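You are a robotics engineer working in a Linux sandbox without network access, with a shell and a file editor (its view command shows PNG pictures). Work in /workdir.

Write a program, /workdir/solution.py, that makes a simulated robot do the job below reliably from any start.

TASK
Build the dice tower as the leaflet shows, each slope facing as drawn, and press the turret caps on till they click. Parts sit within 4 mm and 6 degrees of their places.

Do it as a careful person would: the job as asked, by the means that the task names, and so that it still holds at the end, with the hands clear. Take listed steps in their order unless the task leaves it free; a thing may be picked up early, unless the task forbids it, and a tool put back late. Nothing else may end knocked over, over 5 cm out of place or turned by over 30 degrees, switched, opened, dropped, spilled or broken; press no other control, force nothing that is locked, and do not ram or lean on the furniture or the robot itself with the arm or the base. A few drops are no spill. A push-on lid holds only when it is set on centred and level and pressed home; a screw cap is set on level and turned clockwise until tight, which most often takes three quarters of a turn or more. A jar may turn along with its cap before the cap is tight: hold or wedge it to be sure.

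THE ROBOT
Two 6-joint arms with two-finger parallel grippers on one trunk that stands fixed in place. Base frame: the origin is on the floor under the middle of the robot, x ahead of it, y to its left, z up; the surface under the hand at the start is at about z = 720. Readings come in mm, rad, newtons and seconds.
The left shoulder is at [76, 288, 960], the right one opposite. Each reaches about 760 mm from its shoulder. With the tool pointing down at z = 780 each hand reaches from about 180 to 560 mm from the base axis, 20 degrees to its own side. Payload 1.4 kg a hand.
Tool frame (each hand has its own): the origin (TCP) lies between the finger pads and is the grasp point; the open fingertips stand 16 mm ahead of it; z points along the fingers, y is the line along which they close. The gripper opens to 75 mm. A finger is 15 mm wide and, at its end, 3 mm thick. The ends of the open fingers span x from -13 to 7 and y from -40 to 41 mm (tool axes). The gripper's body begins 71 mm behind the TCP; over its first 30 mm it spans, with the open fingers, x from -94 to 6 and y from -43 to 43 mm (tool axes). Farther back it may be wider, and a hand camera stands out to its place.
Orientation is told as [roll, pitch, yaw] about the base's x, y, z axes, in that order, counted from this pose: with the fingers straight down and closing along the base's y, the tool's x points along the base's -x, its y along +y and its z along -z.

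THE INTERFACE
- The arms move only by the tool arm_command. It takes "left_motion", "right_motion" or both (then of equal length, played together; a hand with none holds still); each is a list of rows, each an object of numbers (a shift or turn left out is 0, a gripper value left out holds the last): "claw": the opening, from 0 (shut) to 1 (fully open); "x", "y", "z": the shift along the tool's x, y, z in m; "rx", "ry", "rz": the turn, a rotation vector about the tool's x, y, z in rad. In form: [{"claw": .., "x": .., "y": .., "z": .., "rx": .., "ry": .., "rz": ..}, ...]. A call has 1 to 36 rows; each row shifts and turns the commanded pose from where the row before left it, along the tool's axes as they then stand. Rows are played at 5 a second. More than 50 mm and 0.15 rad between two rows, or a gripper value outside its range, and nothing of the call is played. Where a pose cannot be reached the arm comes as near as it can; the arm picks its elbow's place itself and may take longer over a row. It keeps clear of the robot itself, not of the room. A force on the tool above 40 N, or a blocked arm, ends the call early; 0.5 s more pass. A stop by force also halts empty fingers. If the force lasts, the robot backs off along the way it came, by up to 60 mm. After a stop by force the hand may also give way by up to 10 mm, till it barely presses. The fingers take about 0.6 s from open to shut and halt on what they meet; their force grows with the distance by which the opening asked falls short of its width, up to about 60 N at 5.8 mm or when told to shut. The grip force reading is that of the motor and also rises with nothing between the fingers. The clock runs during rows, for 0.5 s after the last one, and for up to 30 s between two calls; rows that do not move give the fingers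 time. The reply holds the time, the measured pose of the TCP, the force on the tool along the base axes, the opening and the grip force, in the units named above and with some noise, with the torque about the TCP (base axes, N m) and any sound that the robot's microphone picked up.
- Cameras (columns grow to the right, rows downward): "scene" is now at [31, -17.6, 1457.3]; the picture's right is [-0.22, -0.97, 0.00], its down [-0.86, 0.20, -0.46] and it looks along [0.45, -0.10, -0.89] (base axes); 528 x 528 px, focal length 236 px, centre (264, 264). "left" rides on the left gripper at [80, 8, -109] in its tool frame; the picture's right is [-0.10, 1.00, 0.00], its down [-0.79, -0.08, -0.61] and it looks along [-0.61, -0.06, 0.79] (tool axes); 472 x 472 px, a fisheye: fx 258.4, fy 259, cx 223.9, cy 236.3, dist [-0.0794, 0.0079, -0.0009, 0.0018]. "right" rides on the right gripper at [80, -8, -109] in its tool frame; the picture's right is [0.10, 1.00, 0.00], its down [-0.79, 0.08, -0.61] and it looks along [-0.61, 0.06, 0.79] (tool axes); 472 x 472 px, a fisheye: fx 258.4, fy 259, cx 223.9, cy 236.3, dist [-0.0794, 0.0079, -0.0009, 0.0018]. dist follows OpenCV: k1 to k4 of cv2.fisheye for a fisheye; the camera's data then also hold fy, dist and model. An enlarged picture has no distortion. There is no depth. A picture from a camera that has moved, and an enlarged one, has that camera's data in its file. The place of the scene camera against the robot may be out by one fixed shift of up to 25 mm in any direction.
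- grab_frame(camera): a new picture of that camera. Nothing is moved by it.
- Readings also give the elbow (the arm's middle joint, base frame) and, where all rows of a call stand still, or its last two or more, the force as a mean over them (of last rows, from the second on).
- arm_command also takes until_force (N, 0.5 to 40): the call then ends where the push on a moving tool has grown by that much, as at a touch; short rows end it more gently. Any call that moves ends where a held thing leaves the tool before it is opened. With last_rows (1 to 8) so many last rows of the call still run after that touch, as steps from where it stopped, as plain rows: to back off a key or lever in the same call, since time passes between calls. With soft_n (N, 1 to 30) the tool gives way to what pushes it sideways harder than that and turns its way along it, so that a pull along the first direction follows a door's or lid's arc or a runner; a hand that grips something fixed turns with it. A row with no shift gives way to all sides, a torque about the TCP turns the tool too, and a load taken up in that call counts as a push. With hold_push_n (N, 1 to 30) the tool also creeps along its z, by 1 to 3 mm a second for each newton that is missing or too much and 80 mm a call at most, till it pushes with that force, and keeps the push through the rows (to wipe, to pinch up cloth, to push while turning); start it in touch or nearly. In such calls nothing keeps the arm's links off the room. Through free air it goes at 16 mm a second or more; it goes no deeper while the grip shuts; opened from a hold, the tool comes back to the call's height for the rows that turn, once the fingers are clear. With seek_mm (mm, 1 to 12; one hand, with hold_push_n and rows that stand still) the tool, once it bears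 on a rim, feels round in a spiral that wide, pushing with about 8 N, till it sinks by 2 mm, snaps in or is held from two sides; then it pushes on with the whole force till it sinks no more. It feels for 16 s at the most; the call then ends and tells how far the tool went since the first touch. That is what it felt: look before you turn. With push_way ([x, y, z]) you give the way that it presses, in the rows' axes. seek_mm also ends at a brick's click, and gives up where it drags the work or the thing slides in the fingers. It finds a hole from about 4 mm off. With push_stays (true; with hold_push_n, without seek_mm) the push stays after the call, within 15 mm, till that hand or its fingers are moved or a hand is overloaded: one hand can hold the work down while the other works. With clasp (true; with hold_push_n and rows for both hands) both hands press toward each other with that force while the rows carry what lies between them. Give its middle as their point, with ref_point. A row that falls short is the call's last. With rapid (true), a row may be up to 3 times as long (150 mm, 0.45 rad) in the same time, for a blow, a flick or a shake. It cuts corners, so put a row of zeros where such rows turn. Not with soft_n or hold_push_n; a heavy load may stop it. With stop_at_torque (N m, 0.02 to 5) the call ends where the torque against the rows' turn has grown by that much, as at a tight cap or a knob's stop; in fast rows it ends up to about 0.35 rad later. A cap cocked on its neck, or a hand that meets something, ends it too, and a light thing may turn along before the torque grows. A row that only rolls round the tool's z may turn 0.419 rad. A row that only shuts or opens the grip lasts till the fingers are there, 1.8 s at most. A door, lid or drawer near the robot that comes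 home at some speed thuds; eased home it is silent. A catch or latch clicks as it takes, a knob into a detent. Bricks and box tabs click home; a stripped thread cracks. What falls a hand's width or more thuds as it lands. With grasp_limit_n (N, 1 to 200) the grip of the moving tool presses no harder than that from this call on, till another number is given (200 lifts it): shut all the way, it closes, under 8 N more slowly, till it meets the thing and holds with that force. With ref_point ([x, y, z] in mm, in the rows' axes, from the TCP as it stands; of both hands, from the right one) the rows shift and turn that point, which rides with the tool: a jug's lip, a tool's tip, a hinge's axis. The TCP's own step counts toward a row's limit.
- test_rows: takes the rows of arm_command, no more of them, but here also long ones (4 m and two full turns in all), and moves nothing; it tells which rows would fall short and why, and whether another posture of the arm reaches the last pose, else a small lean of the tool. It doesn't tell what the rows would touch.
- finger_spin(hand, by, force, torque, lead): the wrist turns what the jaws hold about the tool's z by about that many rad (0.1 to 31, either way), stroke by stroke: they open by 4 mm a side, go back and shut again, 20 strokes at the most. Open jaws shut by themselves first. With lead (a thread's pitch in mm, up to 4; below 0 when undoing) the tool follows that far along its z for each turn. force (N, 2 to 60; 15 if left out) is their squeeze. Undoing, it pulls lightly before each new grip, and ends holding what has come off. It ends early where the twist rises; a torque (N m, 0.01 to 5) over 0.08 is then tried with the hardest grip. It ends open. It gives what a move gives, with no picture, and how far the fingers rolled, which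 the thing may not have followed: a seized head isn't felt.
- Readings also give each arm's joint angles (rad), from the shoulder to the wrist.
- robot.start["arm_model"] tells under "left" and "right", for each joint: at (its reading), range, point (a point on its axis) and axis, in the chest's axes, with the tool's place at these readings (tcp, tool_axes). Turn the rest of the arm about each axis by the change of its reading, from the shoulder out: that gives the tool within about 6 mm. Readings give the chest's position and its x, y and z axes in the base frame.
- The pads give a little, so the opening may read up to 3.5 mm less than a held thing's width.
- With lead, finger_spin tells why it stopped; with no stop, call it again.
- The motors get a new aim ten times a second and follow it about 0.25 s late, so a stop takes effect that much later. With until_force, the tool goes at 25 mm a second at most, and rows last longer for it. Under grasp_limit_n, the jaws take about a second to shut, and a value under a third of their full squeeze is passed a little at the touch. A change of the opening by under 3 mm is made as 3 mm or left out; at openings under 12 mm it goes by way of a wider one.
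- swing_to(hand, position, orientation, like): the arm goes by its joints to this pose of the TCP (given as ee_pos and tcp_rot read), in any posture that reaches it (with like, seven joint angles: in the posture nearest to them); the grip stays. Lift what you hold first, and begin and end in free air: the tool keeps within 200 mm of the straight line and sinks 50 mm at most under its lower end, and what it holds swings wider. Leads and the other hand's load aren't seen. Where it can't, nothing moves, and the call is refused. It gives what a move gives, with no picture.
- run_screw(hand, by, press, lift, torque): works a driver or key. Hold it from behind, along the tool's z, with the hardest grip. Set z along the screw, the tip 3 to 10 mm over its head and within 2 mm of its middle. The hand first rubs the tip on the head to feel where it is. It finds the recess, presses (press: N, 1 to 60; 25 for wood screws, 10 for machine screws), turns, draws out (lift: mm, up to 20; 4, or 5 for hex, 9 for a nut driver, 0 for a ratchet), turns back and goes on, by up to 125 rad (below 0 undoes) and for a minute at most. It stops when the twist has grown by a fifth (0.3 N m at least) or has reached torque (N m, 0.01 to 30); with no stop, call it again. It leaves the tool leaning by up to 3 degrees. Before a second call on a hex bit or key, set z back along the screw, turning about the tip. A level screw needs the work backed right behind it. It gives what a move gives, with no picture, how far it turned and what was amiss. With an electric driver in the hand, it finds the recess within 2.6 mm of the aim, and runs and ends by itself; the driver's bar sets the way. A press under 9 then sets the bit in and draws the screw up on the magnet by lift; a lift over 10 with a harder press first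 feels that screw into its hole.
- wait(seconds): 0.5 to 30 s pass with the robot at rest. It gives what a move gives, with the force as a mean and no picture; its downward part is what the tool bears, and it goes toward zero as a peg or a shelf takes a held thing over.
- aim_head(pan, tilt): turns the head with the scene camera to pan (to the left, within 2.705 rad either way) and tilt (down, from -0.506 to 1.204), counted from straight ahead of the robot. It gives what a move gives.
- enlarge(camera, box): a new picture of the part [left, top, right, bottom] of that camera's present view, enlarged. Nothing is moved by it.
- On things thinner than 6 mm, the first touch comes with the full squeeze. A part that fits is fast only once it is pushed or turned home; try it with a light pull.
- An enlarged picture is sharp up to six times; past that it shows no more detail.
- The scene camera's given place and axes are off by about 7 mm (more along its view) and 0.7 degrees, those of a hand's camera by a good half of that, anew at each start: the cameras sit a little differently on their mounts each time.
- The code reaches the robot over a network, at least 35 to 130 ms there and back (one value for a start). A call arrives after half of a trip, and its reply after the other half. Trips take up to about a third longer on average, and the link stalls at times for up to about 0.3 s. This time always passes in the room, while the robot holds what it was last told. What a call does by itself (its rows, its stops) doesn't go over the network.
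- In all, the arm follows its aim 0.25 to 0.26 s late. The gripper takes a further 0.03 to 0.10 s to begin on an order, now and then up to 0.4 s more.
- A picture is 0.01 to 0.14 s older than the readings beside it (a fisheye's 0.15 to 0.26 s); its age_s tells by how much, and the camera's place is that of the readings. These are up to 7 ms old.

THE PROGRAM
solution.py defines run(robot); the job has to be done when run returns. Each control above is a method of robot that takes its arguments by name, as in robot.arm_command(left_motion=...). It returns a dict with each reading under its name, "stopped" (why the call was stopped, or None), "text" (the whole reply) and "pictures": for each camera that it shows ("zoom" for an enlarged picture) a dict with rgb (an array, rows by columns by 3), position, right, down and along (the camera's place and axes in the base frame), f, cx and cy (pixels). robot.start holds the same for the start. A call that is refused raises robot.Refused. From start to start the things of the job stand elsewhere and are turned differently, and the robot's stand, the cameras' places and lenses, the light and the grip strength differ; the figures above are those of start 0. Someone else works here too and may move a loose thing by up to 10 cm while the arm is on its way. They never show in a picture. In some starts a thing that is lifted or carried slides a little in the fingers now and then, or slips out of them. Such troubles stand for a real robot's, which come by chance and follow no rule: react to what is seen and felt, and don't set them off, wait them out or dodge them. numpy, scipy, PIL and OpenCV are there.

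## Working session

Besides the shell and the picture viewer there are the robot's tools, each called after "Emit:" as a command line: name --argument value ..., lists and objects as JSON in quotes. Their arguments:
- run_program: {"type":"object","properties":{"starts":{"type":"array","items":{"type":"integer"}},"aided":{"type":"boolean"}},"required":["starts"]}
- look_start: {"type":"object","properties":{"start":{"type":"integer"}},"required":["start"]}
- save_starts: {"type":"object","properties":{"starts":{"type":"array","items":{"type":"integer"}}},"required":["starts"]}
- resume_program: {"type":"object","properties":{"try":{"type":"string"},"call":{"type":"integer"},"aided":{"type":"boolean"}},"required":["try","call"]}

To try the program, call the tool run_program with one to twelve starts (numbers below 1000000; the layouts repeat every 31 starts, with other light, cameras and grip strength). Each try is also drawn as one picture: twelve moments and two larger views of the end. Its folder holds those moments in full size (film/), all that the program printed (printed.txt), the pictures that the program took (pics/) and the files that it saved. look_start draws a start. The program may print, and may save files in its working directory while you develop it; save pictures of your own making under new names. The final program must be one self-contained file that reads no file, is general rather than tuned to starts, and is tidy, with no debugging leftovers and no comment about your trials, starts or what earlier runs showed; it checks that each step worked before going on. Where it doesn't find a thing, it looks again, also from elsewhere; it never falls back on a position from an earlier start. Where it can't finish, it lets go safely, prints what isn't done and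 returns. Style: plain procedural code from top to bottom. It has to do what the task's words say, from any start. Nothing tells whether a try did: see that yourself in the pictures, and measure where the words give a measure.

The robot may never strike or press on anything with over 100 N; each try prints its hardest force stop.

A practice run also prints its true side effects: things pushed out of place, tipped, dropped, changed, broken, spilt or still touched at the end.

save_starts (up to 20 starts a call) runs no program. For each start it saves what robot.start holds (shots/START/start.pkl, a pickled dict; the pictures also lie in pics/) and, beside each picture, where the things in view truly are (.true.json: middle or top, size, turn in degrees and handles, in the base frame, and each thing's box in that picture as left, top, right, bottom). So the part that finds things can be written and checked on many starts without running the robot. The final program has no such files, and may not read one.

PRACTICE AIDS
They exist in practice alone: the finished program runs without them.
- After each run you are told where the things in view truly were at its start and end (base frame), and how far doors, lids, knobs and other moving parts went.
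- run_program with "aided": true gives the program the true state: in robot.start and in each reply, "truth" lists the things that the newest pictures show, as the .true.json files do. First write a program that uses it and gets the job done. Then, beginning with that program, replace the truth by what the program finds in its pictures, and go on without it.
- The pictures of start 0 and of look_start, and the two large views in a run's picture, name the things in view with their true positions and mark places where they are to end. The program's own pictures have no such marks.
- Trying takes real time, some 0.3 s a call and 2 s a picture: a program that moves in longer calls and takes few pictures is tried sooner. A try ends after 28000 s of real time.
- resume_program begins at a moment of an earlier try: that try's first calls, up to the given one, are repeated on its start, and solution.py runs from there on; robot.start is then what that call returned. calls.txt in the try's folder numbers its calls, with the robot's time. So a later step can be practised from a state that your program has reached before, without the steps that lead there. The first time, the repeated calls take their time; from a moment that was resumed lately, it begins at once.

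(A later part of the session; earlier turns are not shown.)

```bash
cd /workdir && cat src/6_look.py src/7_plan.py
```

```text
# ---------------------------------------------------------------- taking pictures

def enlarged(camera, pose, points, radius):
    """An enlarged picture of what lies within a radius of some points, from a camera at this pose."""
    lens, local = world.lenses[camera], moved(inverse(pose), np.atleast_2d(points))
    angles = np.arctan2(length(local[:, :2]), local[:, 2])
    spread = angles * np.polyval([*lens["dist"][::-1], 1], angles ** 2) if "dist" in lens else np.tan(angles)
    places = (lens["cx"], lens["cy"]) + lens["f"] * spread[:, None] * unit(local[:, :2])
    margins, size = lens["f"] * radius / length(local)[:, None], len(lens["rgb"])
    low, high = (places - margins).min(0), (places + margins).max(0)
    half = int(np.clip((high - low).max() / 2, size / 12, size / 3))
    left, top = np.clip((low + high) / 2, half, size - half).astype(int) - half
    box = [int(left), int(top), int(left) + 2 * half, int(top) + 2 * half]
    return world.robot.enlarge(camera=camera, box=box)["pictures"]["zoom"]


def hand_view(arm, points, radius, mm=0.0, degrees=0.0):
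    pose = hand_pose(arm) @ arm.mount
    return as_view(enlarged(arm.name, pose, points, radius), hinge(pose, np.atleast_2d(points).mean(0), mm, degrees))


def head_view(point, radius, mm=0.0, degrees=0.0):
    return as_view(enlarged("scene", world.head, point, radius), hinge(world.head, point, mm, degrees))


def overview():
    """The whole table in one picture, put together from six enlarged ones."""
    places = [np.array([x, y, TABLE + 20]) for x in (330, 640) for y in (400, 0, -400)]
    tiles = [enlarged("scene", world.head, place, 0.31 * length(place - world.head[:3, 3])) for place in places]
    corners = np.array([(-tile["cx"], -tile["cy"]) for tile in tiles])
    first = corners.min(0)
    width, height = (corners.max(0) - first + len(tiles[0]["rgb"])).astype(int)
    rgb = np.zeros((height, width, 3), np.uint8)
    for tile, corner in zip(tiles, corners):
        scale = tiles[0]["f"] / tile["f"]
        place = np.c_[np.eye(2) * scale, (corner + 0.5) * scale - 0.5 - first]
        cv2.warpAffine(tile["rgb"], place, (int(width), int(height)), rgb, cv2.INTER_CUBIC, cv2.BORDER_TRANSPARENT)
    return as_view(dict(rgb=rgb, f=tiles[0]["f"], cx=-first[0], cy=-first[1]), [link(world.head)])


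# ---------------------------------------------------------------- calibration

def find_mount(arm):
    """Finds where the camera sits on the hand, from its picture of the open fingers."""
    pose = hand_pose(arm)
    picture = enlarged(arm.name, pose @ arm.mount, moved(pose, (0, 0, -15)), 75)
    view = as_view(picture, [link(arm.mount, (3, 3, 7), 0.3)])
    fingers = as_screens(finger_things(np.eye(4), arm.gap))
    search([view], fingers, view.chain[0], count=6000)
    fit([view], fingers, reaches=(3, 3, 2, 2))
    arm.mount = chained(view.chain)


def sight_base(arm, base, doubt):
    """The joint readings and the base's pose before the hand's camera, or None if it doesn't show well."""
    middle = moved(base.pose, (50, 0, 30))
    view = hand_view(arm, middle, 170)
    screens = as_screens([thing for thing in world.things if thing is not base] + finger_things(hand_pose(arm), arm.gap))
    part = body(KINDS["base"].model, hinge(base.pose, middle, 5 * doubt, doubt))
    search([view], [part], part.chain[0], screens, 9000)
    fit([view], [part], screens, (5, 4, 3, 3, 2, 2))
    return (arm, arm.reading, inverse(chained(view.chain)) @ chained(part.chain)) if part.agree > 0.55 else None


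def calibrate(sightings, base, mounts):
    """Finds the joint offsets, camera mounts and place of the base that explain the sightings best."""
    first, about = base.pose, shift(50, 0, 30)
    doubts = np.r_[np.tile([*[0.025] * 6, 0.7, 0.7, 1.2, 0.007, 0.007, 0.007], 2), 25, 25, 0.03]

    def misfit(scaled):
        values = scaled * doubts
        for arm, mount, own in zip(world.arms, mounts, values[:24].reshape(2, 12)):
            arm.offsets, arm.mount = own[:6], mount @ from_step(own[6:])
        base.pose = shift(*first[:2, 3] + values[24:26], TABLE) @ turn(Z, heading(first) + values[26])
        errors = [to_step(inverse(base.pose @ about) @ tool_pose(arm, reading + arm.offsets) @ arm.mount @ seen @ about)
                  for arm, reading, seen in sightings]
        return np.r_[(np.array(errors) / (0.7, 0.7, 0.7, 0.003, 0.003, 0.003)).ravel(), scaled]

    if np.abs(misfit(least_squares(misfit, np.zeros(len(doubts)), loss="soft_l1", f_scale=2.0).x)).max() > 18:
        raise Trouble("the sightings of the base do not agree")


def calibrate_arms(base):
    """Looks at the base from several postures of each arm, and learns from that where the hands truly are."""
    for arm in world.arms:
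        find_mount(arm)
    mounts, sightings = [arm.mount for arm in world.arms], []
    for arm in world.arms:
        postures, _ = viewpoints(arm, moved(base.pose, (50, 0, 30)), 280, 420, obstacles(arm), 45)
        apart, seen = span(postures, joints_now(arm)).max() - span(postures, joints_now(arm)), 0
        for _ in range(10):
            posture = postures[apart.argmax()]
            apart = span(postures, posture) if not seen else np.minimum(apart, span(postures, posture))
            travel(arm, posture)
            sighting = sight_base(arm, base, 3 if not seen else 1.5)
            if sighting:
                sightings.append(sighting)
                calibrate(sightings, base, mounts)
                seen += 1
            if seen == 6:
                break
        park(arm)
        if seen < 3:
            raise Trouble(f"the {arm.name} hand's camera does not find the base")


def calibrate_head(view, base, rack, base_as_seen):
    """Shifts the head's camera so that it sees the base where the hands have found it."""
    correction = shift(*base.pose[:2, 3], 0) @ turn(Z, heading(base.pose) - heading(base_as_seen)) @ shift(
        *-base_as_seen[:2, 3], TABLE - base_as_seen[2, 3])
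    view.chain, rough = hinge(correction @ world.head, base.pose[:3, 3], 5, 0.8), correction @ rack.pose
    bodies = [body(KINDS["base"].model, [link(base.pose)]),
              body(KINDS["full_rack"].model, [link(shift(*rough[:2, 3], TABLE) @ turn(Z, heading(rough)), (8, 8, 0), (0, 0, 1.5))])]
    search([view], bodies[:1], view.chain[0])
    search([view], bodies[1:], bodies[1].chain[0])
    fit([view], bodies)
    if min(item.agree for item in bodies) < 0.45:
        raise Trouble("the head does not see the base and the rack where they were")
    world.head, rack.pose = chained(view.chain), chained(bodies[1].chain)
    view.chain = [link(world.head)]


# ---------------------------------------------------------------- planning grasps

PAD = 8.0
ACROSS = {X: turn(Z, np.pi / 2), Y: np.eye(4), Z: turn(X, np.pi / 2)}


def hold(point, width, cost, across=ACROSS[Y], pad=PAD, tilts=range(0, 360, 10)):
    """A point of a part that may lie between the pads, pad ahead of the TCP, with the tool tilted by these degrees."""
    poses = shift(*point) @ across @ turn(Y, np.radians(tilts))[:, None] @ spins(2) @ shift(0, 0, -pad)
    return [Record(pose=pose, width=width, cost=cost) for pose in poses.reshape(-1, 4, 4)]


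def cap_hold(askew):
    """Holds on a cap with the closing line turned by an angle from right across it toward its axis."""
    profile = np.array([(0, s * radius, z) for s in SIGNS for radius, z in CAP_PROFILE])
    along = profile @ turn(X, askew)[:3, 1]
    return hold(profile[[along.argmin(), along.argmax()]].mean(0), np.ptp(along), 7, turn(X, askew), 10.5)


SLOPE_HOLDS = ([hold((x, 0, 26), 58, abs(x) / 60) for x in (-20, -10, 0, 10, 20)]
               + [hold((0, y, 28), 66, 3, ACROSS[X]) for y in (-23.5, 23.5)]
               + [hold((0, y, 22), 44, 3, ACROSS[Z]) for y in (-21, 21)])
PANEL_HOLDS = [hold((x, 0, z), 4, abs(x) / 50 + (z - 118) / 20) for x in (-20, 0, 20) for z in (118, 123, 127)]
HOLDS = dict(
    base=[hold((x, y, 20), 10, abs(x - 75) / 40) for x in (80, 110, 150) for y in (-57, 57)],
    ramp=SLOPE_HOLDS, chute=SLOPE_HOLDS, wall=PANEL_HOLDS, window=PANEL_HOLDS, gate=PANEL_HOLDS,
    post=([hold((0, 0, z), 18, (z - 120) / 40) for z in (120, 130, 138)]
          + [hold((2, 0, z), 18, 3 + (125 - z) / 30, pad=11) for z in (60, 125)]),
    crown=[hold((0, 52, z), 12, (z - 19) / 6) for z in (20, 22)],
    cap=([hold((0, 0, z), 22, (z - 8.5) / 6, pad=10.5, tilts=range(35, 330, 5)) for z in (8.5, 10.5)]
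         + [hold((0, 0, 15.2), 30.5, 5, ACROSS[Z], 10.5, range(0, 30, 5))]
         + [cap_hold(askew) for askew in (0.25, 0.49, 0.9, 1.2)]),
    fence=[hold((x, 0, 24), 6, abs(x) / 50) for x in (-20, 0, 20)])
# How a part may be set down on its way, to be taken anew.
STAGES = dict(base=[UPRIGHT], ramp=[UPRIGHT, *SIDEWAYS], chute=[UPRIGHT, *SIDEWAYS], post=[PRONE], crown=[UPRIGHT],
              cap=[UPRIGHT, PRONE])


def grasps_of(kind):
    """The grasps in which the hand keeps clear of the part: the tool's pose in the part's frame, a width and a cost."""
    grasps = []
    for grasp in sum(HOLDS[kind], []):
        balls = hand_balls(grasp.width + 2)
        room = box_distances(moved(grasp.pose, balls[:, :3]), np.eye(4), KINDS[kind].model.boxes) - balls[:, 3]
        if kind == "cap" or room.min() > 0.5:
            grasps.append(grasp)
    return grasps


def place_at(pose, rise, aside=(0, 0), lean=1.25, cost=0.0, step=None):
    """Where a part may lie. It comes down from rise above it, which it may reach from aside; lean limits the tool."""
    return Record(pose=pose, rise=rise, aside=aside, lean=lean, cost=cost, step=step)


def seat_place(step, base_pose):
    rise = max(step.entries[0] + 25, KINDS[step.kind].rise)
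    return place_at(base_pose @ step.seat, rise, base_pose[:2, :2] @ step.aside, step.lean, step=step)


def openings(width):
    """A narrow and a wide opening of the fingers for a thing of this width."""
    return min(max(width + 8, 13), OPEN), min(width + 20, OPEN)


def tool_poses(kind, place, grasps):
    """The tool's poses at a place, for each turn of the part that looks the same and each grasp."""
    return (place.pose @ spins(KINDS[kind].folds))[:, None] @ np.array([grasp.pose for grasp in grasps])


def grasp_costs(arm, kind, place, grasps):
    """How awkward each of those poses is for the arm; infinite where it cannot take them."""
    tools = tool_poses(kind, place, grasps)
    lean, askew = np.arccos(-tools[..., 2, 2].clip(-1, 1)), np.abs(tools[..., 2, 1])
    lowest = (tools[..., 2, :] @ HAND_OUTLINE.T).min(-1) - askew * [grasp.width / 2 + 7 for grasp in grasps]
    fit_for = (lean < place.lean) & (askew < (0.65 if kind != "cap" else 0.2)) & (lowest > ground(place.pose[:3, 3]))
    costs, extra = np.full(lean.shape, np.inf), 0
    for above in (shift(), shift(*place.aside, place.rise)):
        joints = joints_for(arm, above @ tools[fit_for])
        spare, (elbow, sideways) = leeway(arm, joints), joints[:, [2, 4]].T
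        strained = 3 * np.exp(-spare / 0.09) + 3 * np.exp(-(elbow / 0.7) ** 3) + 0.15 * sideways ** 2
        extra = extra + np.where(spare > 0.03, strained, np.inf)
    costs[fit_for] = extra + (1.5 * (lean / place.lean) ** 2 + 6 * askew + [grasp.cost for grasp in grasps])[fit_for]
    return costs


def room_at(arm, kind, grasp, tool, rise, gap, things):
    """The least room that the open hand has in a grasp and on the way up from it. It may brush a board's edge."""
    heights = np.r_[0, 7, np.arange(15, rise, 15), rise]
    joints = joints_for(arm, np.array([lifted(tool, height) for height in heights]))
    itself = [new_thing(kind, tool @ inverse(grasp.pose))] if kind != "cap" else []
    fingers = moved(tool, hand_balls(gap)[:2 * len(FINGER_POINTS), :3])
    if leeway(arm, joints).min() < 0 or (fingers[:, 2] < ground(fingers, 4) - 3).any():
        return -1.0
    if clearance(arm, joints[:6], gap, itself).min() < 0.8:
        return -1.0
    room = clearance(arm, joints, gap, things, floor=False).min()
    return min(room, 1.25) if (fingers[:, 2] < ground(fingers, -2)).any() else room


def odd_grasps(part):
    """The usual grasps a little turned, shifted and shallower: those that an arm can take where the part lies."""
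    dice, grasps, pad = world.dice, [], shift(0, 0, 10)
    for grasp in dice.choice(world.grasps[part.kind], 12000):
        change = turn(Y, dice.uniform(-0.09, 0.09)) @ shift(dice.uniform(-3, 3), 0, dice.uniform(-3.5, 0))
        grasps.append(Record(pose=grasp.pose @ pad @ change @ inverse(pad), width=grasp.width, cost=grasp.cost))
    costs = [grasp_costs(arm, part.kind, place_at(part.pose, part.rise), grasps) for arm in world.arms]
    return [grasp for grasp, cost in zip(grasps, np.min(costs, (0, 1))) if np.isfinite(cost)][:500]


def holder_of(part):
    return next((arm for arm in world.arms if arm.held is part), None)


def plan_hop(part, goals, stages, grasps):
    """The first hop of the easiest way to bring a part to one of the goals, perhaps by way of other places.

    Gives the arm, the grasp, the tool's pose at the start, the place to go to and the tool's pose there; or None.
    """
    holder = holder_of(part)
    grasps = grasps + ([Record(pose=inverse(holder.grip), width=holder.gap, cost=0.0)] if holder else [])
    places = [place_at(part.pose, part.rise), *goals, *stages]
    things = [thing for thing in world.things if thing is not part]
    costs = np.array([[grasp_costs(arm, part.kind, place, grasps) for arm in world.arms] for place in places], np.float32)
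    checked = np.zeros(costs.shape, bool)
    costs[0] += np.array([[[1.5 * part.failures.count(arm.name)]] for arm in world.arms])
    costs += world.dice.uniform(0, min(len(part.failures), 3) * 0.6, len(grasps))
    if holder:
        costs[0], checked[0] = np.inf, True
        costs[0, world.arms.index(holder), 0, -1] = 0
    easiest, tolls = costs.min(2), np.array([place.cost for place in places])
    for _ in range(1500):
        onward = [np.where([place in goals for place in places], tolls, np.inf)]
        carried = []
        for _ in range(4):
            carried.append((easiest + onward[-1][:, None, None]).min(0))
            onward.append((easiest + carried[-1]).min((1, 2)) + tolls + 4)
        hops = int(np.argmin([costs_left[0] for costs_left in onward]))
        if not np.isfinite(onward[hops][0]):
            break
        visits, here = [], 0
        for left in range(hops - 1, -1, -1):
            a, g = np.unravel_index((easiest[here] + carried[left]).argmin(), easiest[here].shape)
            there = (easiest[:, a, g] + onward[left]).argmin()
            visits += [(p, a, costs[p, a, :, g].argmin(), g) for p in (here, there)]
            here = there
        tools = [tool_poses(part.kind, places[p], [grasps[g]])[s, 0] for p, _, s, g in visits]
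        doubtful = [(visit, tool) for visit, tool in zip(visits, tools) if not checked[visit]]
        if not doubtful:
            return world.arms[visits[0][1]], grasps[visits[0][3]], tools[0], places[visits[1][0]], tools[1]
        for (p, a, s, g), tool in doubtful:
            room = room_at(world.arms[a], part.kind, grasps[g], tool, places[p].rise, grasps[g].width + 5, things)
            costs[p, a, s, g] += np.inf if room < 1.2 else 2.5 / (room - 0.7) + max(10 - room, 0) / 10 - 0.8
            checked[p, a, s, g], easiest[p, a, g] = True, costs[p, a, :, g].min()
    return None


def footprint(kind, poses):
    shape = KINDS[kind].model
    return moved(poses, np.vstack([shape.edges[::len(shape.edges) // 60 + 1], shape.spots[:40]])) * (1, 1, 0)


def set_on_table(kind, poses):
    """Those of the poses at which a part rests level on the table or on a board, raised to that height."""
    rim = footprint(kind, poses)
    levels = np.array([ground(rim + (x, y, 0)) for x, y in product((-9, 9), (-9, 9))])
    poses = poses.copy()
    poses[:, 2, 3] += levels.max((0, 2))
    return poses[(np.ptp(levels, axis=(0, 2)) == 0) & (depth_inside(world.table, rim).min(1) > 25)]


def free_places(part, count, rest=UPRIGHT):
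    """Places where a part can rest, away from all else and from the building site."""
    dice, tries = world.dice, 1500
    poses = turn(Z, dice.uniform(-np.pi, np.pi, tries)) @ resting(part.kind, rest)
    poses[:, :2, 3] += dice.uniform((220, -450), (600, 520), (tries, 2))
    poses = set_on_table(part.kind, poses)
    rim = footprint(part.kind, poses) + (TABLE + 14) * UP
    room = distances(rim, [thing for thing in world.things if thing is not part], 100).min(1)
    if part.kind != "base":
        room = np.minimum(room, distances(rim, [new_thing("base", world.site)], 160).min(1) - 50)
    return [place_at(poses[k], KINDS[part.kind].rise, cost=40 / room[k]) for k in np.flatnonzero(room > 16)[:count]]


def stages_for(part):
    """Places to set a part down on its way. Caps apart, one that stands upright is kept so."""
    rests = [rest for rest in STAGES.get(part.kind, []) if rest is UPRIGHT or part.kind == "cap" or part.pose[2, 2] < 0.9]
    return [place for rest in rests for place in free_places(part, 50, rest)]


def plan_for(part, goals):
    usual = world.grasps[part.kind]
    return plan_hop(part, goals, stages_for(part), usual) or plan_hop(part, goals, stages_for(part), usual + odd_grasps(part))
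```

```bash
cd /workdir && cat src/8_track.py
```

```text
# ---------------------------------------------------------------- keeping track of the parts

def the_base():
    return all_of("base")[0]


def built_in():
    return [thing for thing in world.things if thing.step]


def open_steps():
    return [step for step in STEPS if all(part.step is not step for part in built_in())]


def loose_parts():
    return [thing for thing in world.things
            if thing.kind in HOLDS and thing.kind != "base" and not thing.step and not holder_of(thing)]


def set_pose(part, pose):
    part.pose = pose
    if part.kind == "base":
        for thing in built_in():
            thing.pose = pose @ thing.seat


def middle_of(part):
    return moved(part.pose, KINDS[part.kind].model.middle)


def marks_on(part):
    edges = KINDS[part.kind].model.edges
    return moved(part.pose, edges[::len(edges) // 40 + 1])


def things_besides(*parts):
    things = world.things + [thing for arm in world.arms for thing in arm_things(arm)]
    return [thing for thing in things if thing not in parts]


def screens_besides(*parts):
    return as_screens(things_besides(*parts))


def find_again(view, part, mm, degrees, good=0.55, trust=0.035):
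    """Looks for a part near where it was, also as lying level, then a little farther off; tells whether it is there."""
    screens, level = screens_besides(part), None if part.racked else levelled(part.kind, part.pose)
    for scale in (1, 3):
        starts = [(part.pose, scale * degrees, 0)] + [(level, (0.6, 0.6, scale * degrees), 0.06)] * (level is not None)
        fits = [(*identify([view], part.kind, pose, np.multiply(scale, mm), doubt, screens, 0.25, 1 if part.racked else trust),
                 bonus) for pose, doubt, bonus in starts]
        pose, quality, _ = max(fits, key=lambda item: item[1] + item[2])
        if quality > good:
            set_pose(part, pose)
            return True
    return False


def find_anew(view, part):
    """Looks all over a picture for a loose part, which may lie in any way; tells whether it is there."""
    if part.racked or part.kind == "base":
        return False
    found = find_parts(view, part.kind, 1, KINDS[part.kind].rests, things_besides(part), good=0.62)
    part.pose = found[0].pose if found else part.pose
    return bool(found)


def look_at_part(arm, part, mm, degrees, trust=1.0):
    view = hand_view(arm, moved(part.pose, KINDS[part.kind].model.corners), 6 + 3 * np.max(mm))
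    return (find_again(view, part, mm, degrees, 0.62, trust) or find_anew(view, part)
            or find_again(view, part, mm, degrees, 0.55, trust))


def watch(arm, part, marks, first_eye, postures=()):
    """Brings a hand to where its camera sees the marks on a part best, and from another side than a first eye does.

    postures: those that the other arm will take, of which the first is in the picture. Tells if there is such a place.
    """
    point, working = marks.mean(0), [arm_things(other(arm), joints) for joints in postures]
    options, eyes = viewpoints(arm, point, 190, 380, sum(working, obstacles(arm)), 50)
    if len(options):
        screens = [thing for thing in sum(working[:1], world.things) if thing is not part and thing.kind not in UNSEEN]
        worth = (share_in_sight(eyes, marks, screens) + 0.5 * length(np.cross(unit(eyes - point), unit(first_eye - point)))
                 - length(eyes - point) / 900 - span(options, joints_now(arm)) / 6000)
        travel(arm, options[worth.argmax()])
    return len(options) > 0


def look_closely(part):
    """Checks with a hand's camera a part whose pose is in doubt: it may lie nearer to the head or farther from it."""
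    point, eye = middle_of(part), world.head[:3, 3]
    for arm in sorted(world.arms, key=lambda arm: length(point - arm.root[:3, 3])):
        park(other(arm))
        if watch(arm, part, marks_on(part), eye):
            view, screens = hand_view(arm, point, KINDS[part.kind].model.radius + 45), screens_besides(part)
            fits = [identify([view], part.kind, shift(*unit(eye - point) * nearer) @ part.pose, 4, 5, screens, 0.25, 0.035)
                    for nearer in (0, 14, -14, 28, -28)]
            pose, quality = max(fits, key=lambda item: item[1])
            if quality > 0.55:
                part.pose = pose
            if quality > 0.65 or find_anew(view, part) or quality > 0.55:
                part.sure = True
                return
    world.things.remove(part)
    world.mirages.append(part)
    raise Trouble(f"the {part.kind} is not where it seemed to be")


def search_for(view, kind, rests, good=0.55):
    """Looks for the parts of a kind that are not accounted for, resting in one of the given ways."""
    missing = sum(step.kind == kind for step in STEPS) - len(all_of(kind))
    for part in find_parts(view, kind, missing, rests, world.things, good=good) if missing > 0 else []:
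        part.pose, part.sure = settled(kind, part.pose), False
        world.things.append(part)
        find_again(view, part, (3, 3, 0.5), 2)


def search_table(view):
    for kind in ("crown", "chute", "ramp", "cap", "post", "fence", "gate", "wall", "window"):
        upright, *others = KINDS[kind].rests
        for rests in ([upright, *others],) if kind == "cap" else ([upright], others):
            search_for(view, kind, rests)


def hunt(kind):
    """Looks for a lost part that may lean or lie on something: with the head, then with the hands' cameras."""
    rests, known = KINDS[kind].rests, len(all_of(kind))
    rests = [lifted(rest, height) for rest in rests for height in (0, 12, 25)] + [
        turn(axis, angle) @ rest for rest in rests for axis in (X, Y) for angle in (-0.7, -0.3, 0.3, 0.7)]
    for arm in world.arms:
        park(arm)
    search_for(overview(), kind, rests, 0.5)
    for (x, y), arm in product(((480, 80), (330, 330), (560, 330), (260, 30)), world.arms):
        if len(all_of(kind)) > known:
            return
        park(other(arm))
        point = np.array([x, y * arm.side, TABLE])
        postures, eyes = viewpoints(arm, point, 300, 420, obstacles(arm), 50)
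        if len(postures):
            travel(arm, postures[(unit(eyes - point)[:, 2] + world.dice.uniform(0, 0.3, len(eyes))).argmax()])
            search_for(hand_view(arm, point, 230), kind, rests, 0.5)
    if len(all_of(kind)) == known:
        world.mirages = []
        raise Trouble(f"a {kind} is missing")


def find_tower(view):
    """Looks over the whole table for the base with all that has been built on it."""
    base, parts = the_base(), built_in()
    pieces = [solid(moved(part.seat, piece.points), piece.paint) for part in parts for piece in KINDS[part.kind].model.solids]
    KINDS["tower"] = kind_of(model(base_pieces() + pieces, 4.0), "brown")
    found = find_parts(view, "tower", 1, [UPRIGHT], all_of("rack") + all_of("leaflet"), 4)
    if not found:
        raise Trouble("the base is not to be seen")
    set_pose(base, found[0].pose)


def survey():
    """With the arms out of the way, checks where everything is and looks for what has gone astray."""
    for arm in world.arms:
        park(arm)
    view = overview()
    if not holder_of(the_base()) and not find_again(view, the_base(), (3, 3, 1), 1):
        find_tower(view)
    for part in loose_parts():
        before, screens = part.pose, [thing for thing in world.things if thing is not part and thing.kind not in UNSEEN]
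        if find_again(view, part, (3, 3, 1.5), 2.5, 0.5):
            if near(part.kind, before, part.pose, 7, 6):
                part.pose = before
            else:
                part.sure = part.racked = False
        elif (part.failures or not part.racked) and share_in_sight(world.head[None, :3, 3], marks_on(part), screens)[0] > 0.6:
            world.things.remove(part)
    search_table(view)


def first_survey(tilt):
    """Finds the base and the rack, calibrates the arms and the cameras on them, and finds the loose parts."""
    for arm in world.arms:
        park(arm)
    world.things = all_of("mast") + all_of("trunk")
    world.robot.aim_head(pan=0.0, tilt=tilt)
    note(world.robot.wait(seconds=0.5))
    world.head = camera_pose(world.robot.grab_frame(camera="scene")["pictures"]["scene"])
    view = overview()
    map_table(view)
    found = [part for kind in ("base", "full_rack") for part in find_parts(view, kind, 1, [UPRIGHT], world.things, 12)]
    if len(found) < 2:
        raise Trouble("the base and the rack are not to be seen")
    base, rack = found
    base_as_seen, clutter = base.pose, new_thing("clutter", shift(0, 0, TABLE))
    world.things += [base, rack, clutter]
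    calibrate_arms(base)
    view = overview()
    calibrate_head(view, base, rack, base_as_seen)
    world.things.remove(clutter)
    rack.kind = "rack"
    map_table(view)
    take_stock(view, rack)
    search_table(view)
    for part in loose_parts():
        part.sure = True


def get_bearings():
    for tilt in (1.0, 0.92, 1.08, 1.0):
        try:
            return first_survey(tilt)
        except (Trouble, ValueError) as trouble:
            print(f"Trying again: {trouble}.")
    raise Trouble("the parts are not to be seen")
```

```bash
cd /workdir && cat src/9_job.py
```

```text
# ---------------------------------------------------------------- taking and setting down

def even_weights(upright=1.0, span=25.0):
    """How much an error counts along and about the room's axes."""
    return np.diag([1, 1, upright, 25, 25, span])


def find_in_fingers(arm):
    """Sees how the held part lies, which may have slid or swung between the pads; tells whether it shows."""
    part, pad, fits = arm.held, shift(0, 0, PAD), []
    view, screens = hand_view(arm, moved(part.pose, KINDS[part.kind].model.corners), 15), screens_besides(part)
    for swung, doubt in ((0, 2), (0, 6), (-0.2, 4), (0.2, 4), (-0.4, 4), (0.4, 4)):
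        pose = hand_pose(arm) @ pad @ turn(Y, swung) @ inverse(pad) @ arm.grip
        fits.append(identify([view], part.kind, pose, doubt, 1.25 * doubt, screens, 0.25, 1))
        if fits[-1][1] > 0.7:
            break
    pose, quality = max(fits, key=lambda item: item[1] + 0.05 * (item is fits[0]))
    if quality > 0.45:
        set_pose(part, pose)
        arm.grip = inverse(hand_pose(arm)) @ pose
    return quality > 0.45


def check_grip(arm):
    part, before = arm.held, arm.grip
    if not find_in_fingers(arm):
        raise Trouble(f"the {part.kind} does not show in the fingers")
    if not near(part.kind, before, arm.grip, 7, 7):
        raise Replan


def sight_for_taking(arm, part, planned, *doubts):
    if not look_at_part(arm, part, *doubts):
        raise Trouble(f"the {part.kind} is not where it was")
    if not near(part.kind, planned, part.pose, 16, 16):
        raise Replan


def take(arm, part, grasp, tool):
    """Takes a part with the tool at the given pose, and lifts it free. The hand pauses where the room gets narrow."""
    planned, held_at = part.pose, inverse(part.pose) @ tool
    narrow, wide = openings(grasp.width)
    others = [thing for thing in obstacles(arm) if thing is not part]
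    room = [room_at(arm, part.kind, grasp, tool, part.rise, gap, others) for gap in (narrow, wide)]
    set_fingers(arm, wide if room[1] > min(4, room[0] - 0.5) else narrow)
    travel_to(arm, lifted(tool, part.rise))
    sight_for_taking(arm, part, planned, (4, 4, 3), 1 if part.racked else 3, 0.035)
    line_up(arm, lifted(part.pose @ held_at, part.rise), (0, 0, PAD), even_weights(0.3), 2.5)
    heights = np.arange(0, part.rise, 3)
    joints = joints_for(arm, np.array([lifted(part.pose @ held_at, height) for height in heights]))
    tight = heights[clearance(arm, joints, arm.gap, obstacles(arm), floor=False) < 6.5]
    for height, pace in [(tight.max() + 3, 14), (0, 6)] if len(tight) else [(0, 10)]:
        glide(arm, lifted(part.pose @ held_at, height or 1.5), pace, free=height > 0)
        sight_for_taking(arm, part, planned, 1.5, 0.7 if part.racked else 1.5)
        if line_up(arm, lifted(part.pose @ held_at, height), (0, 0, PAD), even_weights(0.4 if height else 0.8), 1.1) > 5:
            raise Trouble(f"something keeps the hand from the {part.kind}")
    set_fingers(arm, 0)
    if not max(grasp.width - 4, EMPTY) < arm.gap < grasp.width + 3:
        raise Trouble(f"the fingers have missed the {part.kind}")
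    arm.held, arm.grip, part.home = part, inverse(held_at), part.pose
    rise, part.rise, part.racked = part.rise, KINDS[part.kind].rise, False
    glide(arm, lifted(hand_pose(arm), rise), 10, free=False)
    check_grip(arm)


def let_go(arm, rise):
    """Takes all strain off the arm, opens the fingers and draws them up."""
    arm.held = None
    follow(arm, [joints_now(arm)], free=False)
    set_fingers(arm, openings(arm.gap + 1.5)[0])
    glide(arm, lifted(hand_pose(arm), rise), free=False)


def same_turn(kind, pose, like):
    """The pose of a part, turned in the way that looks the same and comes nearest to another pose."""
    turned = pose @ spins(KINDS[kind].folds)
    return untwisted(kind, turned[np.einsum("nij,ij->n", turned[:, :3, :3], like[:3, :3]).argmax()], like)


def lower_onto(arm, pose, rise):
    """Sets the held part down at a pose from right above it, and lets go."""
    goal = same_turn(arm.held.kind, pose, arm.held.pose) @ inverse(arm.grip)
    glide(arm, lifted(goal, 9))
    line_up(arm, lifted(goal, 7), arm.grip[:3, 3], np.diag([0.3, 0.3, 0.5, 50, 50, 20]), 1.3)
    glide(arm, lifted(goal, -5), 4, free=False)
    let_go(arm, rise)


def set_down(arm, place, tool):
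    part = arm.held
    travel_to(arm, lifted(tool, place.rise))
    check_grip(arm)
    lower_onto(arm, place.pose, place.rise)
    if not look_at_part(arm, part, (3, 3, 2), 3):
        raise Trouble(f"the {part.kind} does not stand as it was set down")
    part.sure = True


def put_back(arm):
    """Sets the held part down where it was taken from or, failing that, on free ground as low as the arm can."""
    part, shape, dice, poses = arm.held, KINDS[arm.held.kind].model, world.dice, []
    for place in free_places(part, 200):
        tool = turn(Z, dice.uniform(-np.pi, np.pi)) @ turn(Y, dice.uniform(-0.8, 0.8)) @ DOWN
        pose, spot = tool @ arm.grip, moved(place.pose, shape.middle)
        lowest = min(moved(pose, shape.corners)[:, 2].min(), (HAND_OUTLINE @ tool[2]).min() - 5)
        poses.append(shift(*(spot - moved(pose, shape.middle))[:2], ground(spot) - lowest) @ pose)
    for pose in [part.home, *sorted(poses, key=lambda pose: moved(pose, shape.balance)[2])]:
        joints = joints_for(arm, np.array([lifted(pose, height) for height in (5, 30, part.rise)]) @ inverse(arm.grip))
        if leeway(arm, joints).min() > 0 and clearance(arm, joints, arm.gap, obstacles(arm), part, False).min() > -3:
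            travel(arm, joints[-1])
            lower_onto(arm, pose, part.rise)
            part.sure = part.kind == "base"
            return
    raise Trouble(f"no place to set the {part.kind} down")


# ---------------------------------------------------------------- building a part in

def post_watch(arm, step):
    """Brings the other hand to where its camera sees best how the held part meets its seat."""
    part, edges = arm.held, KINDS[step.kind].model.edges
    seat = same_turn(part.kind, the_base().pose @ step.seat, part.pose)
    hovering, lower = lifted(seat, step.entries[-1] + 4), edges[edges[:, 2] < 30]
    tools = np.array([hovering, seat]) @ inverse(arm.grip)
    marks = moved(hovering, lower[::len(lower) // 30 + 1])
    marks = np.vstack([marks, marks[::2] * (1, 1, 0) + (hovering[2, 3] - 3) * UP])
    postures = [joints for joints in joints_for(arm, tools) if leeway(arm, joints) > -0.1]
    watch(other(arm), part, marks, moved(tools[0], arm.mount[:3, 3]), postures)


def look_at_work(arm, part, point):
    """Fits a part and the tower together, in the pictures of all three cameras.

    Gives the views and how well the part fits.
    """
    base, parts, radius = the_base(), built_in(), max(KINDS[part.kind].model.radius + 15, 80)
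    views = [hand_view(arm, point, radius), hand_view(other(arm), point, radius, 2.5, 0.5), head_view(point, 130, 2.5, 0.3)]
    stand = hinge(base.pose, point, 2.0, 0.5)
    tower = [body(KINDS["base"].model, stand)] + [
        body(KINDS[thing.kind].model, stand + hinge(thing.seat, thing.seat[:3, 3], 0.3, 0.4)) for thing in parts]
    work = body(KINDS[part.kind].model, hinge(part.pose, middle_of(part), 2.0, 2.0))
    screens = screens_besides(base, part, *parts)
    for view, loose in zip(views, (stand[0], views[1].chain[0], views[2].chain[0])):
        search([view], tower, loose, screens + [work], 2000)
    search(views, [work], work.chain[0], screens + tower)
    fit(views, tower + [work], screens, (4, 3, 2, 2))
    if np.average([item.agree for item in tower], weights=[item.count + 1 for item in tower]) < 0.45:
        raise Trouble("the tower is not where it was")
    for thing, fitted in zip(parts, tower[1:]):
        thing.seat = chained(fitted.chain[2:])
        if fitted.count > 200 and fitted.agree < 0.25:
            thing.step, thing.sure = None, False
            raise Trouble(f"the {thing.kind} has left its place")
    set_pose(base, chained(stand))
    part.pose = untwisted(part.kind, chained(work.chain), part.pose)
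    for view in views:
        view.chain = [link(chained(view.chain))]
    return views, work.agree


def entry_pose(step, part, height):
    """The pose for a part at a height over its seat, allowing for how the posts that guide it lean."""
    nominal = np.array([(x, y, 167.0) for x, y in step.guides])
    lean = np.eye(4)
    if len(nominal):
        tops = np.array([moved(post.seat, (0, 0, 159)) for post in all_of("post")])
        tops = tops[length(tops - nominal[:, None]).argmin(1)]
        a, b = ((points - points.mean(0)) @ (1, 1j, 0) for points in (nominal, tops))
        lean = shift(*tops.mean(0)[:2]) @ turn(Z, np.angle(np.vdot(a, b) + 1)) @ shift(*-nominal.mean(0)[:2])
    return same_turn(part.kind, the_base().pose @ lean @ lifted(step.seat, height), part.pose)


def height_over(step, part, points=((0, 0, 0),)):
    """How far the highest of some points of a part, by default the middle of its foot, is over its seat."""
    return moved(inverse(the_base().pose) @ part.pose, points)[:, 2].max() - step.seat[2, 3]


def hover_at(arm, step, entry, within):
    """Lines the held part up just over an entry, such that turning the shoulder alone leads it in.

    Tells how fast that lowers it.
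    """
    part = arm.held
    for attempt in range(6):
        if look_at_work(arm, part, entry_pose(step, part, entry)[:3, 3])[1] < 0.45:
            raise Trouble(f"the {part.kind} is not in the fingers as it was")
        arm.grip = inverse(hand_pose(arm)) @ part.pose
        pose = entry_pose(step, part, entry + step.tip * step.weights[5]) @ turn(Y, step.tip)
        joints, foot = joints_for(arm, pose @ inverse(arm.grip)), arm.grip[:3, 3]
        if leeway(arm, joints) < -0.01:
            raise Trouble(f"the {arm.name} arm cannot hold the {part.kind} over its place")
        sink = jacobian(arm, joints, foot)[:3, 1]
        goal, slant = tool_pose(arm, joints + SHOULDER * 3.5 / sink[2]), np.eye(6)
        slant[:2, 2] = -sink[:2] / sink[2]
        weights = step.weights[:, None] * np.kron(np.eye(2), pose[:3, :3].T) @ slant
        if length(error_from(arm, goal, foot, weights)) < within * (1.2 + 0.15 * attempt):
            break
        far = length(moved(goal, foot) - part.pose[:3, 3]) > 12
        if far:
            glide(arm, lifted(goal, 2), 10)
        line_up(arm, goal, foot, weights, max(within, 1.3 * far))
    return sink[2]


def push_on(arm, force, point):
    """Pushes with a force from where the tool is."""
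    follow(arm, [joints_now(arm)], beyond=strain(arm, joints_now(arm), np.array(force, float), point), free=False)


def jiggle(arm, step, down, aside):
    """Bears down on the held part while pushing it round in circles and twisting it to and fro."""
    joints, angles = joints_now(arm), np.arange(1, 17) * np.pi / 8
    across = np.c_[np.cos(2 * angles), np.sin(2 * angles)] * step.weights[:2] @ arm.held.pose[:2, :2].T
    wrenches = np.r_[aside * np.c_[across, np.zeros((16, 3)), 72 * np.sin(angles)], np.zeros((1, 6))] - down * np.eye(6)[2]
    loose = arm.reading + np.where(SHOULDER, arm.trail[1], arm.trail.mean(0)) + load_strain(arm, joints)
    send(arm, loose + wrenches @ jacobian(arm, joints, arm.grip[:3, 3]) / STIFFNESS)


def enter(arm, step, entry, within):
    """Lines the held part up, dips it into an entry and feels for the opening if need be. Tells if it is in."""
    part, corners = arm.held, KINDS[step.kind].model.corners
    sink = hover_at(arm, step, entry, within)
    depth = height_over(step, part) - entry + 5.5
    follow(arm, joints_now(arm) - np.outer(eased(3), SHOULDER) * depth / sink, free=False)
    for aside in (1.2, 1.8, 2.4, 3.0, 3.6, None):
        if height_over(step, part, corners[corners[:, 2] == 0]) < entry - 2:
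            return True
        if aside:
            jiggle(arm, step, 2.0, aside)
    return False


def lower_to(arm, step, height):
    """Slides the held part down to a height over its seat, and eases it on where it sticks. Tells if it got there."""
    part, stalls = arm.held, 0
    while height_over(step, part) > height + (3 if height else 2 + 1.2 * stalls):
        if stalls == 4:
            return False
        before = height_over(step, part)
        next_height = max(before - 30, height - (3 if height == 0 else 0))
        glide(arm, entry_pose(step, part, next_height) @ inverse(arm.grip), 7, free=False)
        if before - height_over(step, part) < max(0.3 * (before - next_height), 1):
            stalls += 1
            jiggle(arm, step, 1 + 2 * stalls, 1.4 + 0.5 * stalls)
    return True


def press_cap(arm, step, clicks):
    """Presses harder and harder till there is a further click."""
    for force in (6, 11, 16, 21, 26, 31):
        if world.clicks == clicks:
            push_on(arm, (0, 0, -force), arm.grip[:3, 3])
    return world.clicks > clicks or height_over(step, arm.held) < 1.5


def slide_in(arm, step):
    """Leads the held part through its entries and down to its seat. Tells if it got there."""
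    clicks, last = world.clicks, 4 if step.kind == "cap" else 0
    for entry, then in zip(step.entries, [height + 8 for height in step.entries[1:]] + [last]):
        if not (enter(arm, step, entry, step.within if then == last else 1.3) and lower_to(arm, step, then)):
            return False
    if step.kind == "cap":
        return press_cap(arm, step, clicks)
    push_on(arm, (0, 0, -6), arm.grip[:3, 3])
    return True


def note_if_seated(part, step):
    """Notes a part as built in if it lies in its place; tells whether it does."""
    seat = inverse(the_base().pose) @ part.pose
    if near(part.kind, step.seat, seat, 3, 4.5):
        part.step, part.seat = step, seat
    return part.step is step


def check_seat(arm, part, step):
    """Looks whether a part that has been let go sits in its place, if need be again from elsewhere."""
    seat = same_turn(part.kind, step.seat, inverse(the_base().pose) @ part.pose)
    for again in (False, True):
        if again:
            watch(arm, part, marks_on(part), (hand_pose(other(arm)) @ other(arm).mount)[:3, 3], [joints_now(other(arm))])
        views, quality = look_at_work(arm, part, middle_of(part))
        seated = body(KINDS[part.kind].model, hinge(the_base().pose @ seat, middle_of(part), 0.4, 0.4))
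        fit(views, [seated], screens_besides(part), (3, 2, 2))
        if seated.agree > quality - 0.02:
            part.pose, quality = chained(seated.chain), seated.agree
        if quality > 0.45 and note_if_seated(part, step):
            return
    raise Trouble(f"the {part.kind} does not sit right")


def build_in(arm, place, tool):
    part, step = arm.held, place.step
    travel_to(arm, shift(*place.aside, place.rise) @ tool)
    check_grip(arm)
    post_watch(arm, step)
    for _ in range(4):
        if slide_in(arm, step):
            break
        glide(arm, lifted(hand_pose(arm), step.entries[0] + 14 - height_over(step, part)), 8, free=False)
    else:
        raise Trouble(f"the {part.kind} does not go into its place")
    part.rise = place.rise
    let_go(arm, min(place.rise, 153 - step.seat[2, 3] if step.kind in ("ramp", "chute") else 70) + 10)
    check_seat(arm, part, step)


# ---------------------------------------------------------------- the job

def hop(parts, goals):
    """Moves the first of the parts that can be taken one hop toward one of the goals; tells whether it is there."""
    for part in parts:
        holder = holder_of(part)
        if not holder and not part.sure:
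            look_closely(part)
            raise Replan
        if not holder and not part.racked:
            set_pose(part, settled(part.kind, part.pose, 5))
        plan = plan_for(part, goals)
        if plan:
            break
        if holder:
            put_back(holder)
            raise Replan
    else:
        raise Trouble(f"no way to take the {parts[0].kind}")
    arm, grasp, start, place, end = plan
    try:
        park(other(arm))
        if not holder:
            take(arm, part, grasp, start)
        (build_in if place.step else set_down)(arm, place, end)
    except Trouble:
        part.failures.append(arm.name)
        part.sure = part.racked or part.kind == "base"
        raise
    return place in goals


def back_off(arm):
    """After trouble: strikes off a part that has fallen, opens the fingers unless they hold one, and rises clear."""
    if arm.held and arm.gap < EMPTY:
        part, arm.held = arm.held, None
        if part.kind == "base":
            set_pose(part, shift(*part.pose[:2, 3], TABLE) @ turn(Z, heading(part.pose)))
        else:
            world.things.remove(part)
    if arm.held:
        find_in_fingers(arm)
    elif EMPTY < arm.gap < OPEN - 10:
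        set_fingers(arm, openings(arm.gap)[0])
    for _ in range(8):
        higher = lifted(hand_pose(arm), 25)
        room = clearance(arm, joints_now(arm)[None], arm.gap, obstacles(arm), arm.held)[0]
        if room > 18 or leeway(arm, joints_for(arm, higher)) < 0:
            break
        glide(arm, higher, free=False)


def building_site():
    """The best place for the base where both arms reach every seat, and the parts that are in its way."""
    sites = np.array([shift(x, y) @ turn(Z, yaw) for x, y, yaw in product(
        (340, 360, 380, 400, 420), range(-170, 20, 20), (-0.35, -0.22, -0.08))])
    found = []
    for pose in set_on_table("base", sites):
        there = [new_thing("base", pose)]
        in_the_way = [part for part in loose_parts()
                      if distances(moved(part.pose, KINDS[part.kind].model.corners), there, 99).min() < 45]
        work = sum(10 if part.racked else 1 for part in in_the_way) + 0.7 * (not near("base", the_base().pose, pose, 20, 7))
        farthest = min(length((pose @ STEPS[-1].seat - arm.root)[:2, 3]) for arm in world.arms)
        awkward = length((pose[:2, 3] - (375, -75)) / 70) + abs(heading(pose) + 0.25) * 3 + max(farthest - 520, 0) / 40
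        found.append((work + awkward, pose, in_the_way))
    if not found:
        raise Trouble("there is no level place to build on")
    return min(found, key=lambda item: item[0])[1:]


def ready_base():
    """Tells whether the base stands free on the building site; if not, makes one hop toward that."""
    base, held = the_base(), next((arm.held for arm in world.arms if arm.held), None)
    world.site, in_the_way = building_site()
    if near("base", base.pose, world.site, 20, 7) and (held.kind == STEPS[0].kind if held else not in_the_way):
        return True
    part = held or (in_the_way + [base])[0]
    if part is base:
        hop([base], [place_at(world.site, KINDS["base"].rise)])
    else:
        places = free_places(part, 300)
        for place in places:
            place.cost += max(min(length(place.pose[:2, 3] - arm.root[:2, 3]) for arm in world.arms) - 380, 0) / 20
        hop([part], sorted(places, key=lambda place: place.cost)[:40])
    return False


def do_step():
    """One hop toward having the first open step done; tells whether it is."""
    if not built_in() and not ready_base():
        return False
    step = open_steps()[0]
    for arm in world.arms:
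        if arm.held and arm.held.kind != step.kind:
            put_back(arm)
    parts = [part for part in all_of(step.kind) if not part.step]
    if not parts:
        hunt(step.kind)
        return False
    if any(part.sure and not holder_of(part) and note_if_seated(part, step) for part in parts):
        return True
    seat = seat_place(step, the_base().pose)
    parts.sort(key=lambda part: (len(part.failures) // 2, length(middle_of(part) - seat.pose[:3, 3])))
    begun = [part for part in parts if holder_of(part)] + [part for part in parts if near(step.kind, seat.pose, part.pose, 40, 30)]
    return hop(begun[:1] or parts, [seat])


def persist():
    """Works at the next step till it is done, and takes stock anew after each trouble."""
    troubles, upset = 0, False
    for _ in range(36):
        try:
            if upset:
                for arm in world.arms:
                    back_off(arm)
                survey()
                upset = False
            if do_step():
                return
        except Replan:
            continue
        except (Trouble, ValueError) as trouble:
            troubles, upset = troubles + 1, True
            if troubles > 8:
                raise Trouble(trouble)
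            print(f"Trying again: {trouble}.")
    raise Trouble("no progress")


def withdraw(arm):
    """Sets down what the hand still holds, and takes it clear of the tower."""
    try:
        if open_steps():
            back_off(arm)
        if arm.held:
            put_back(arm)
        park(arm)
    except Trouble as trouble:
        print(f"The {arm.name} hand is not clear: {trouble}.")


def set_up(robot):
    world.robot, world.lenses, world.dice = robot, robot.start["pictures"], np.random.default_rng(0)
    world.arms = [new_arm("left", 1), new_arm("right", -1)]
    world.things = [new_thing(kind, shift(0, 0, TABLE)) for kind in ("mast", "trunk")]
    world.mirages, world.boards, world.clicks = [], [], 0
    world.grasps = {kind: grasps_of(kind) for kind in HOLDS}
    note(robot.start)
    for arm in world.arms:
        arm.mount = inverse(hand_pose(arm)) @ camera_pose(world.lenses[arm.name])
    for arm in world.arms:
        aim_afresh(arm)


def run(robot):
    set_up(robot)
    try:
        get_bearings()
        for _ in range(2 * len(STEPS)):
            if open_steps():
                persist()
    except Trouble as trouble:
        print(f"Stopped: {trouble}.")
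    for arm in world.arms:
        withdraw(arm)
    if open_steps():
        print(f"Not built in: {', '.join(step.kind for step in open_steps())}.")
    else:
        print("The tower is built.")
```

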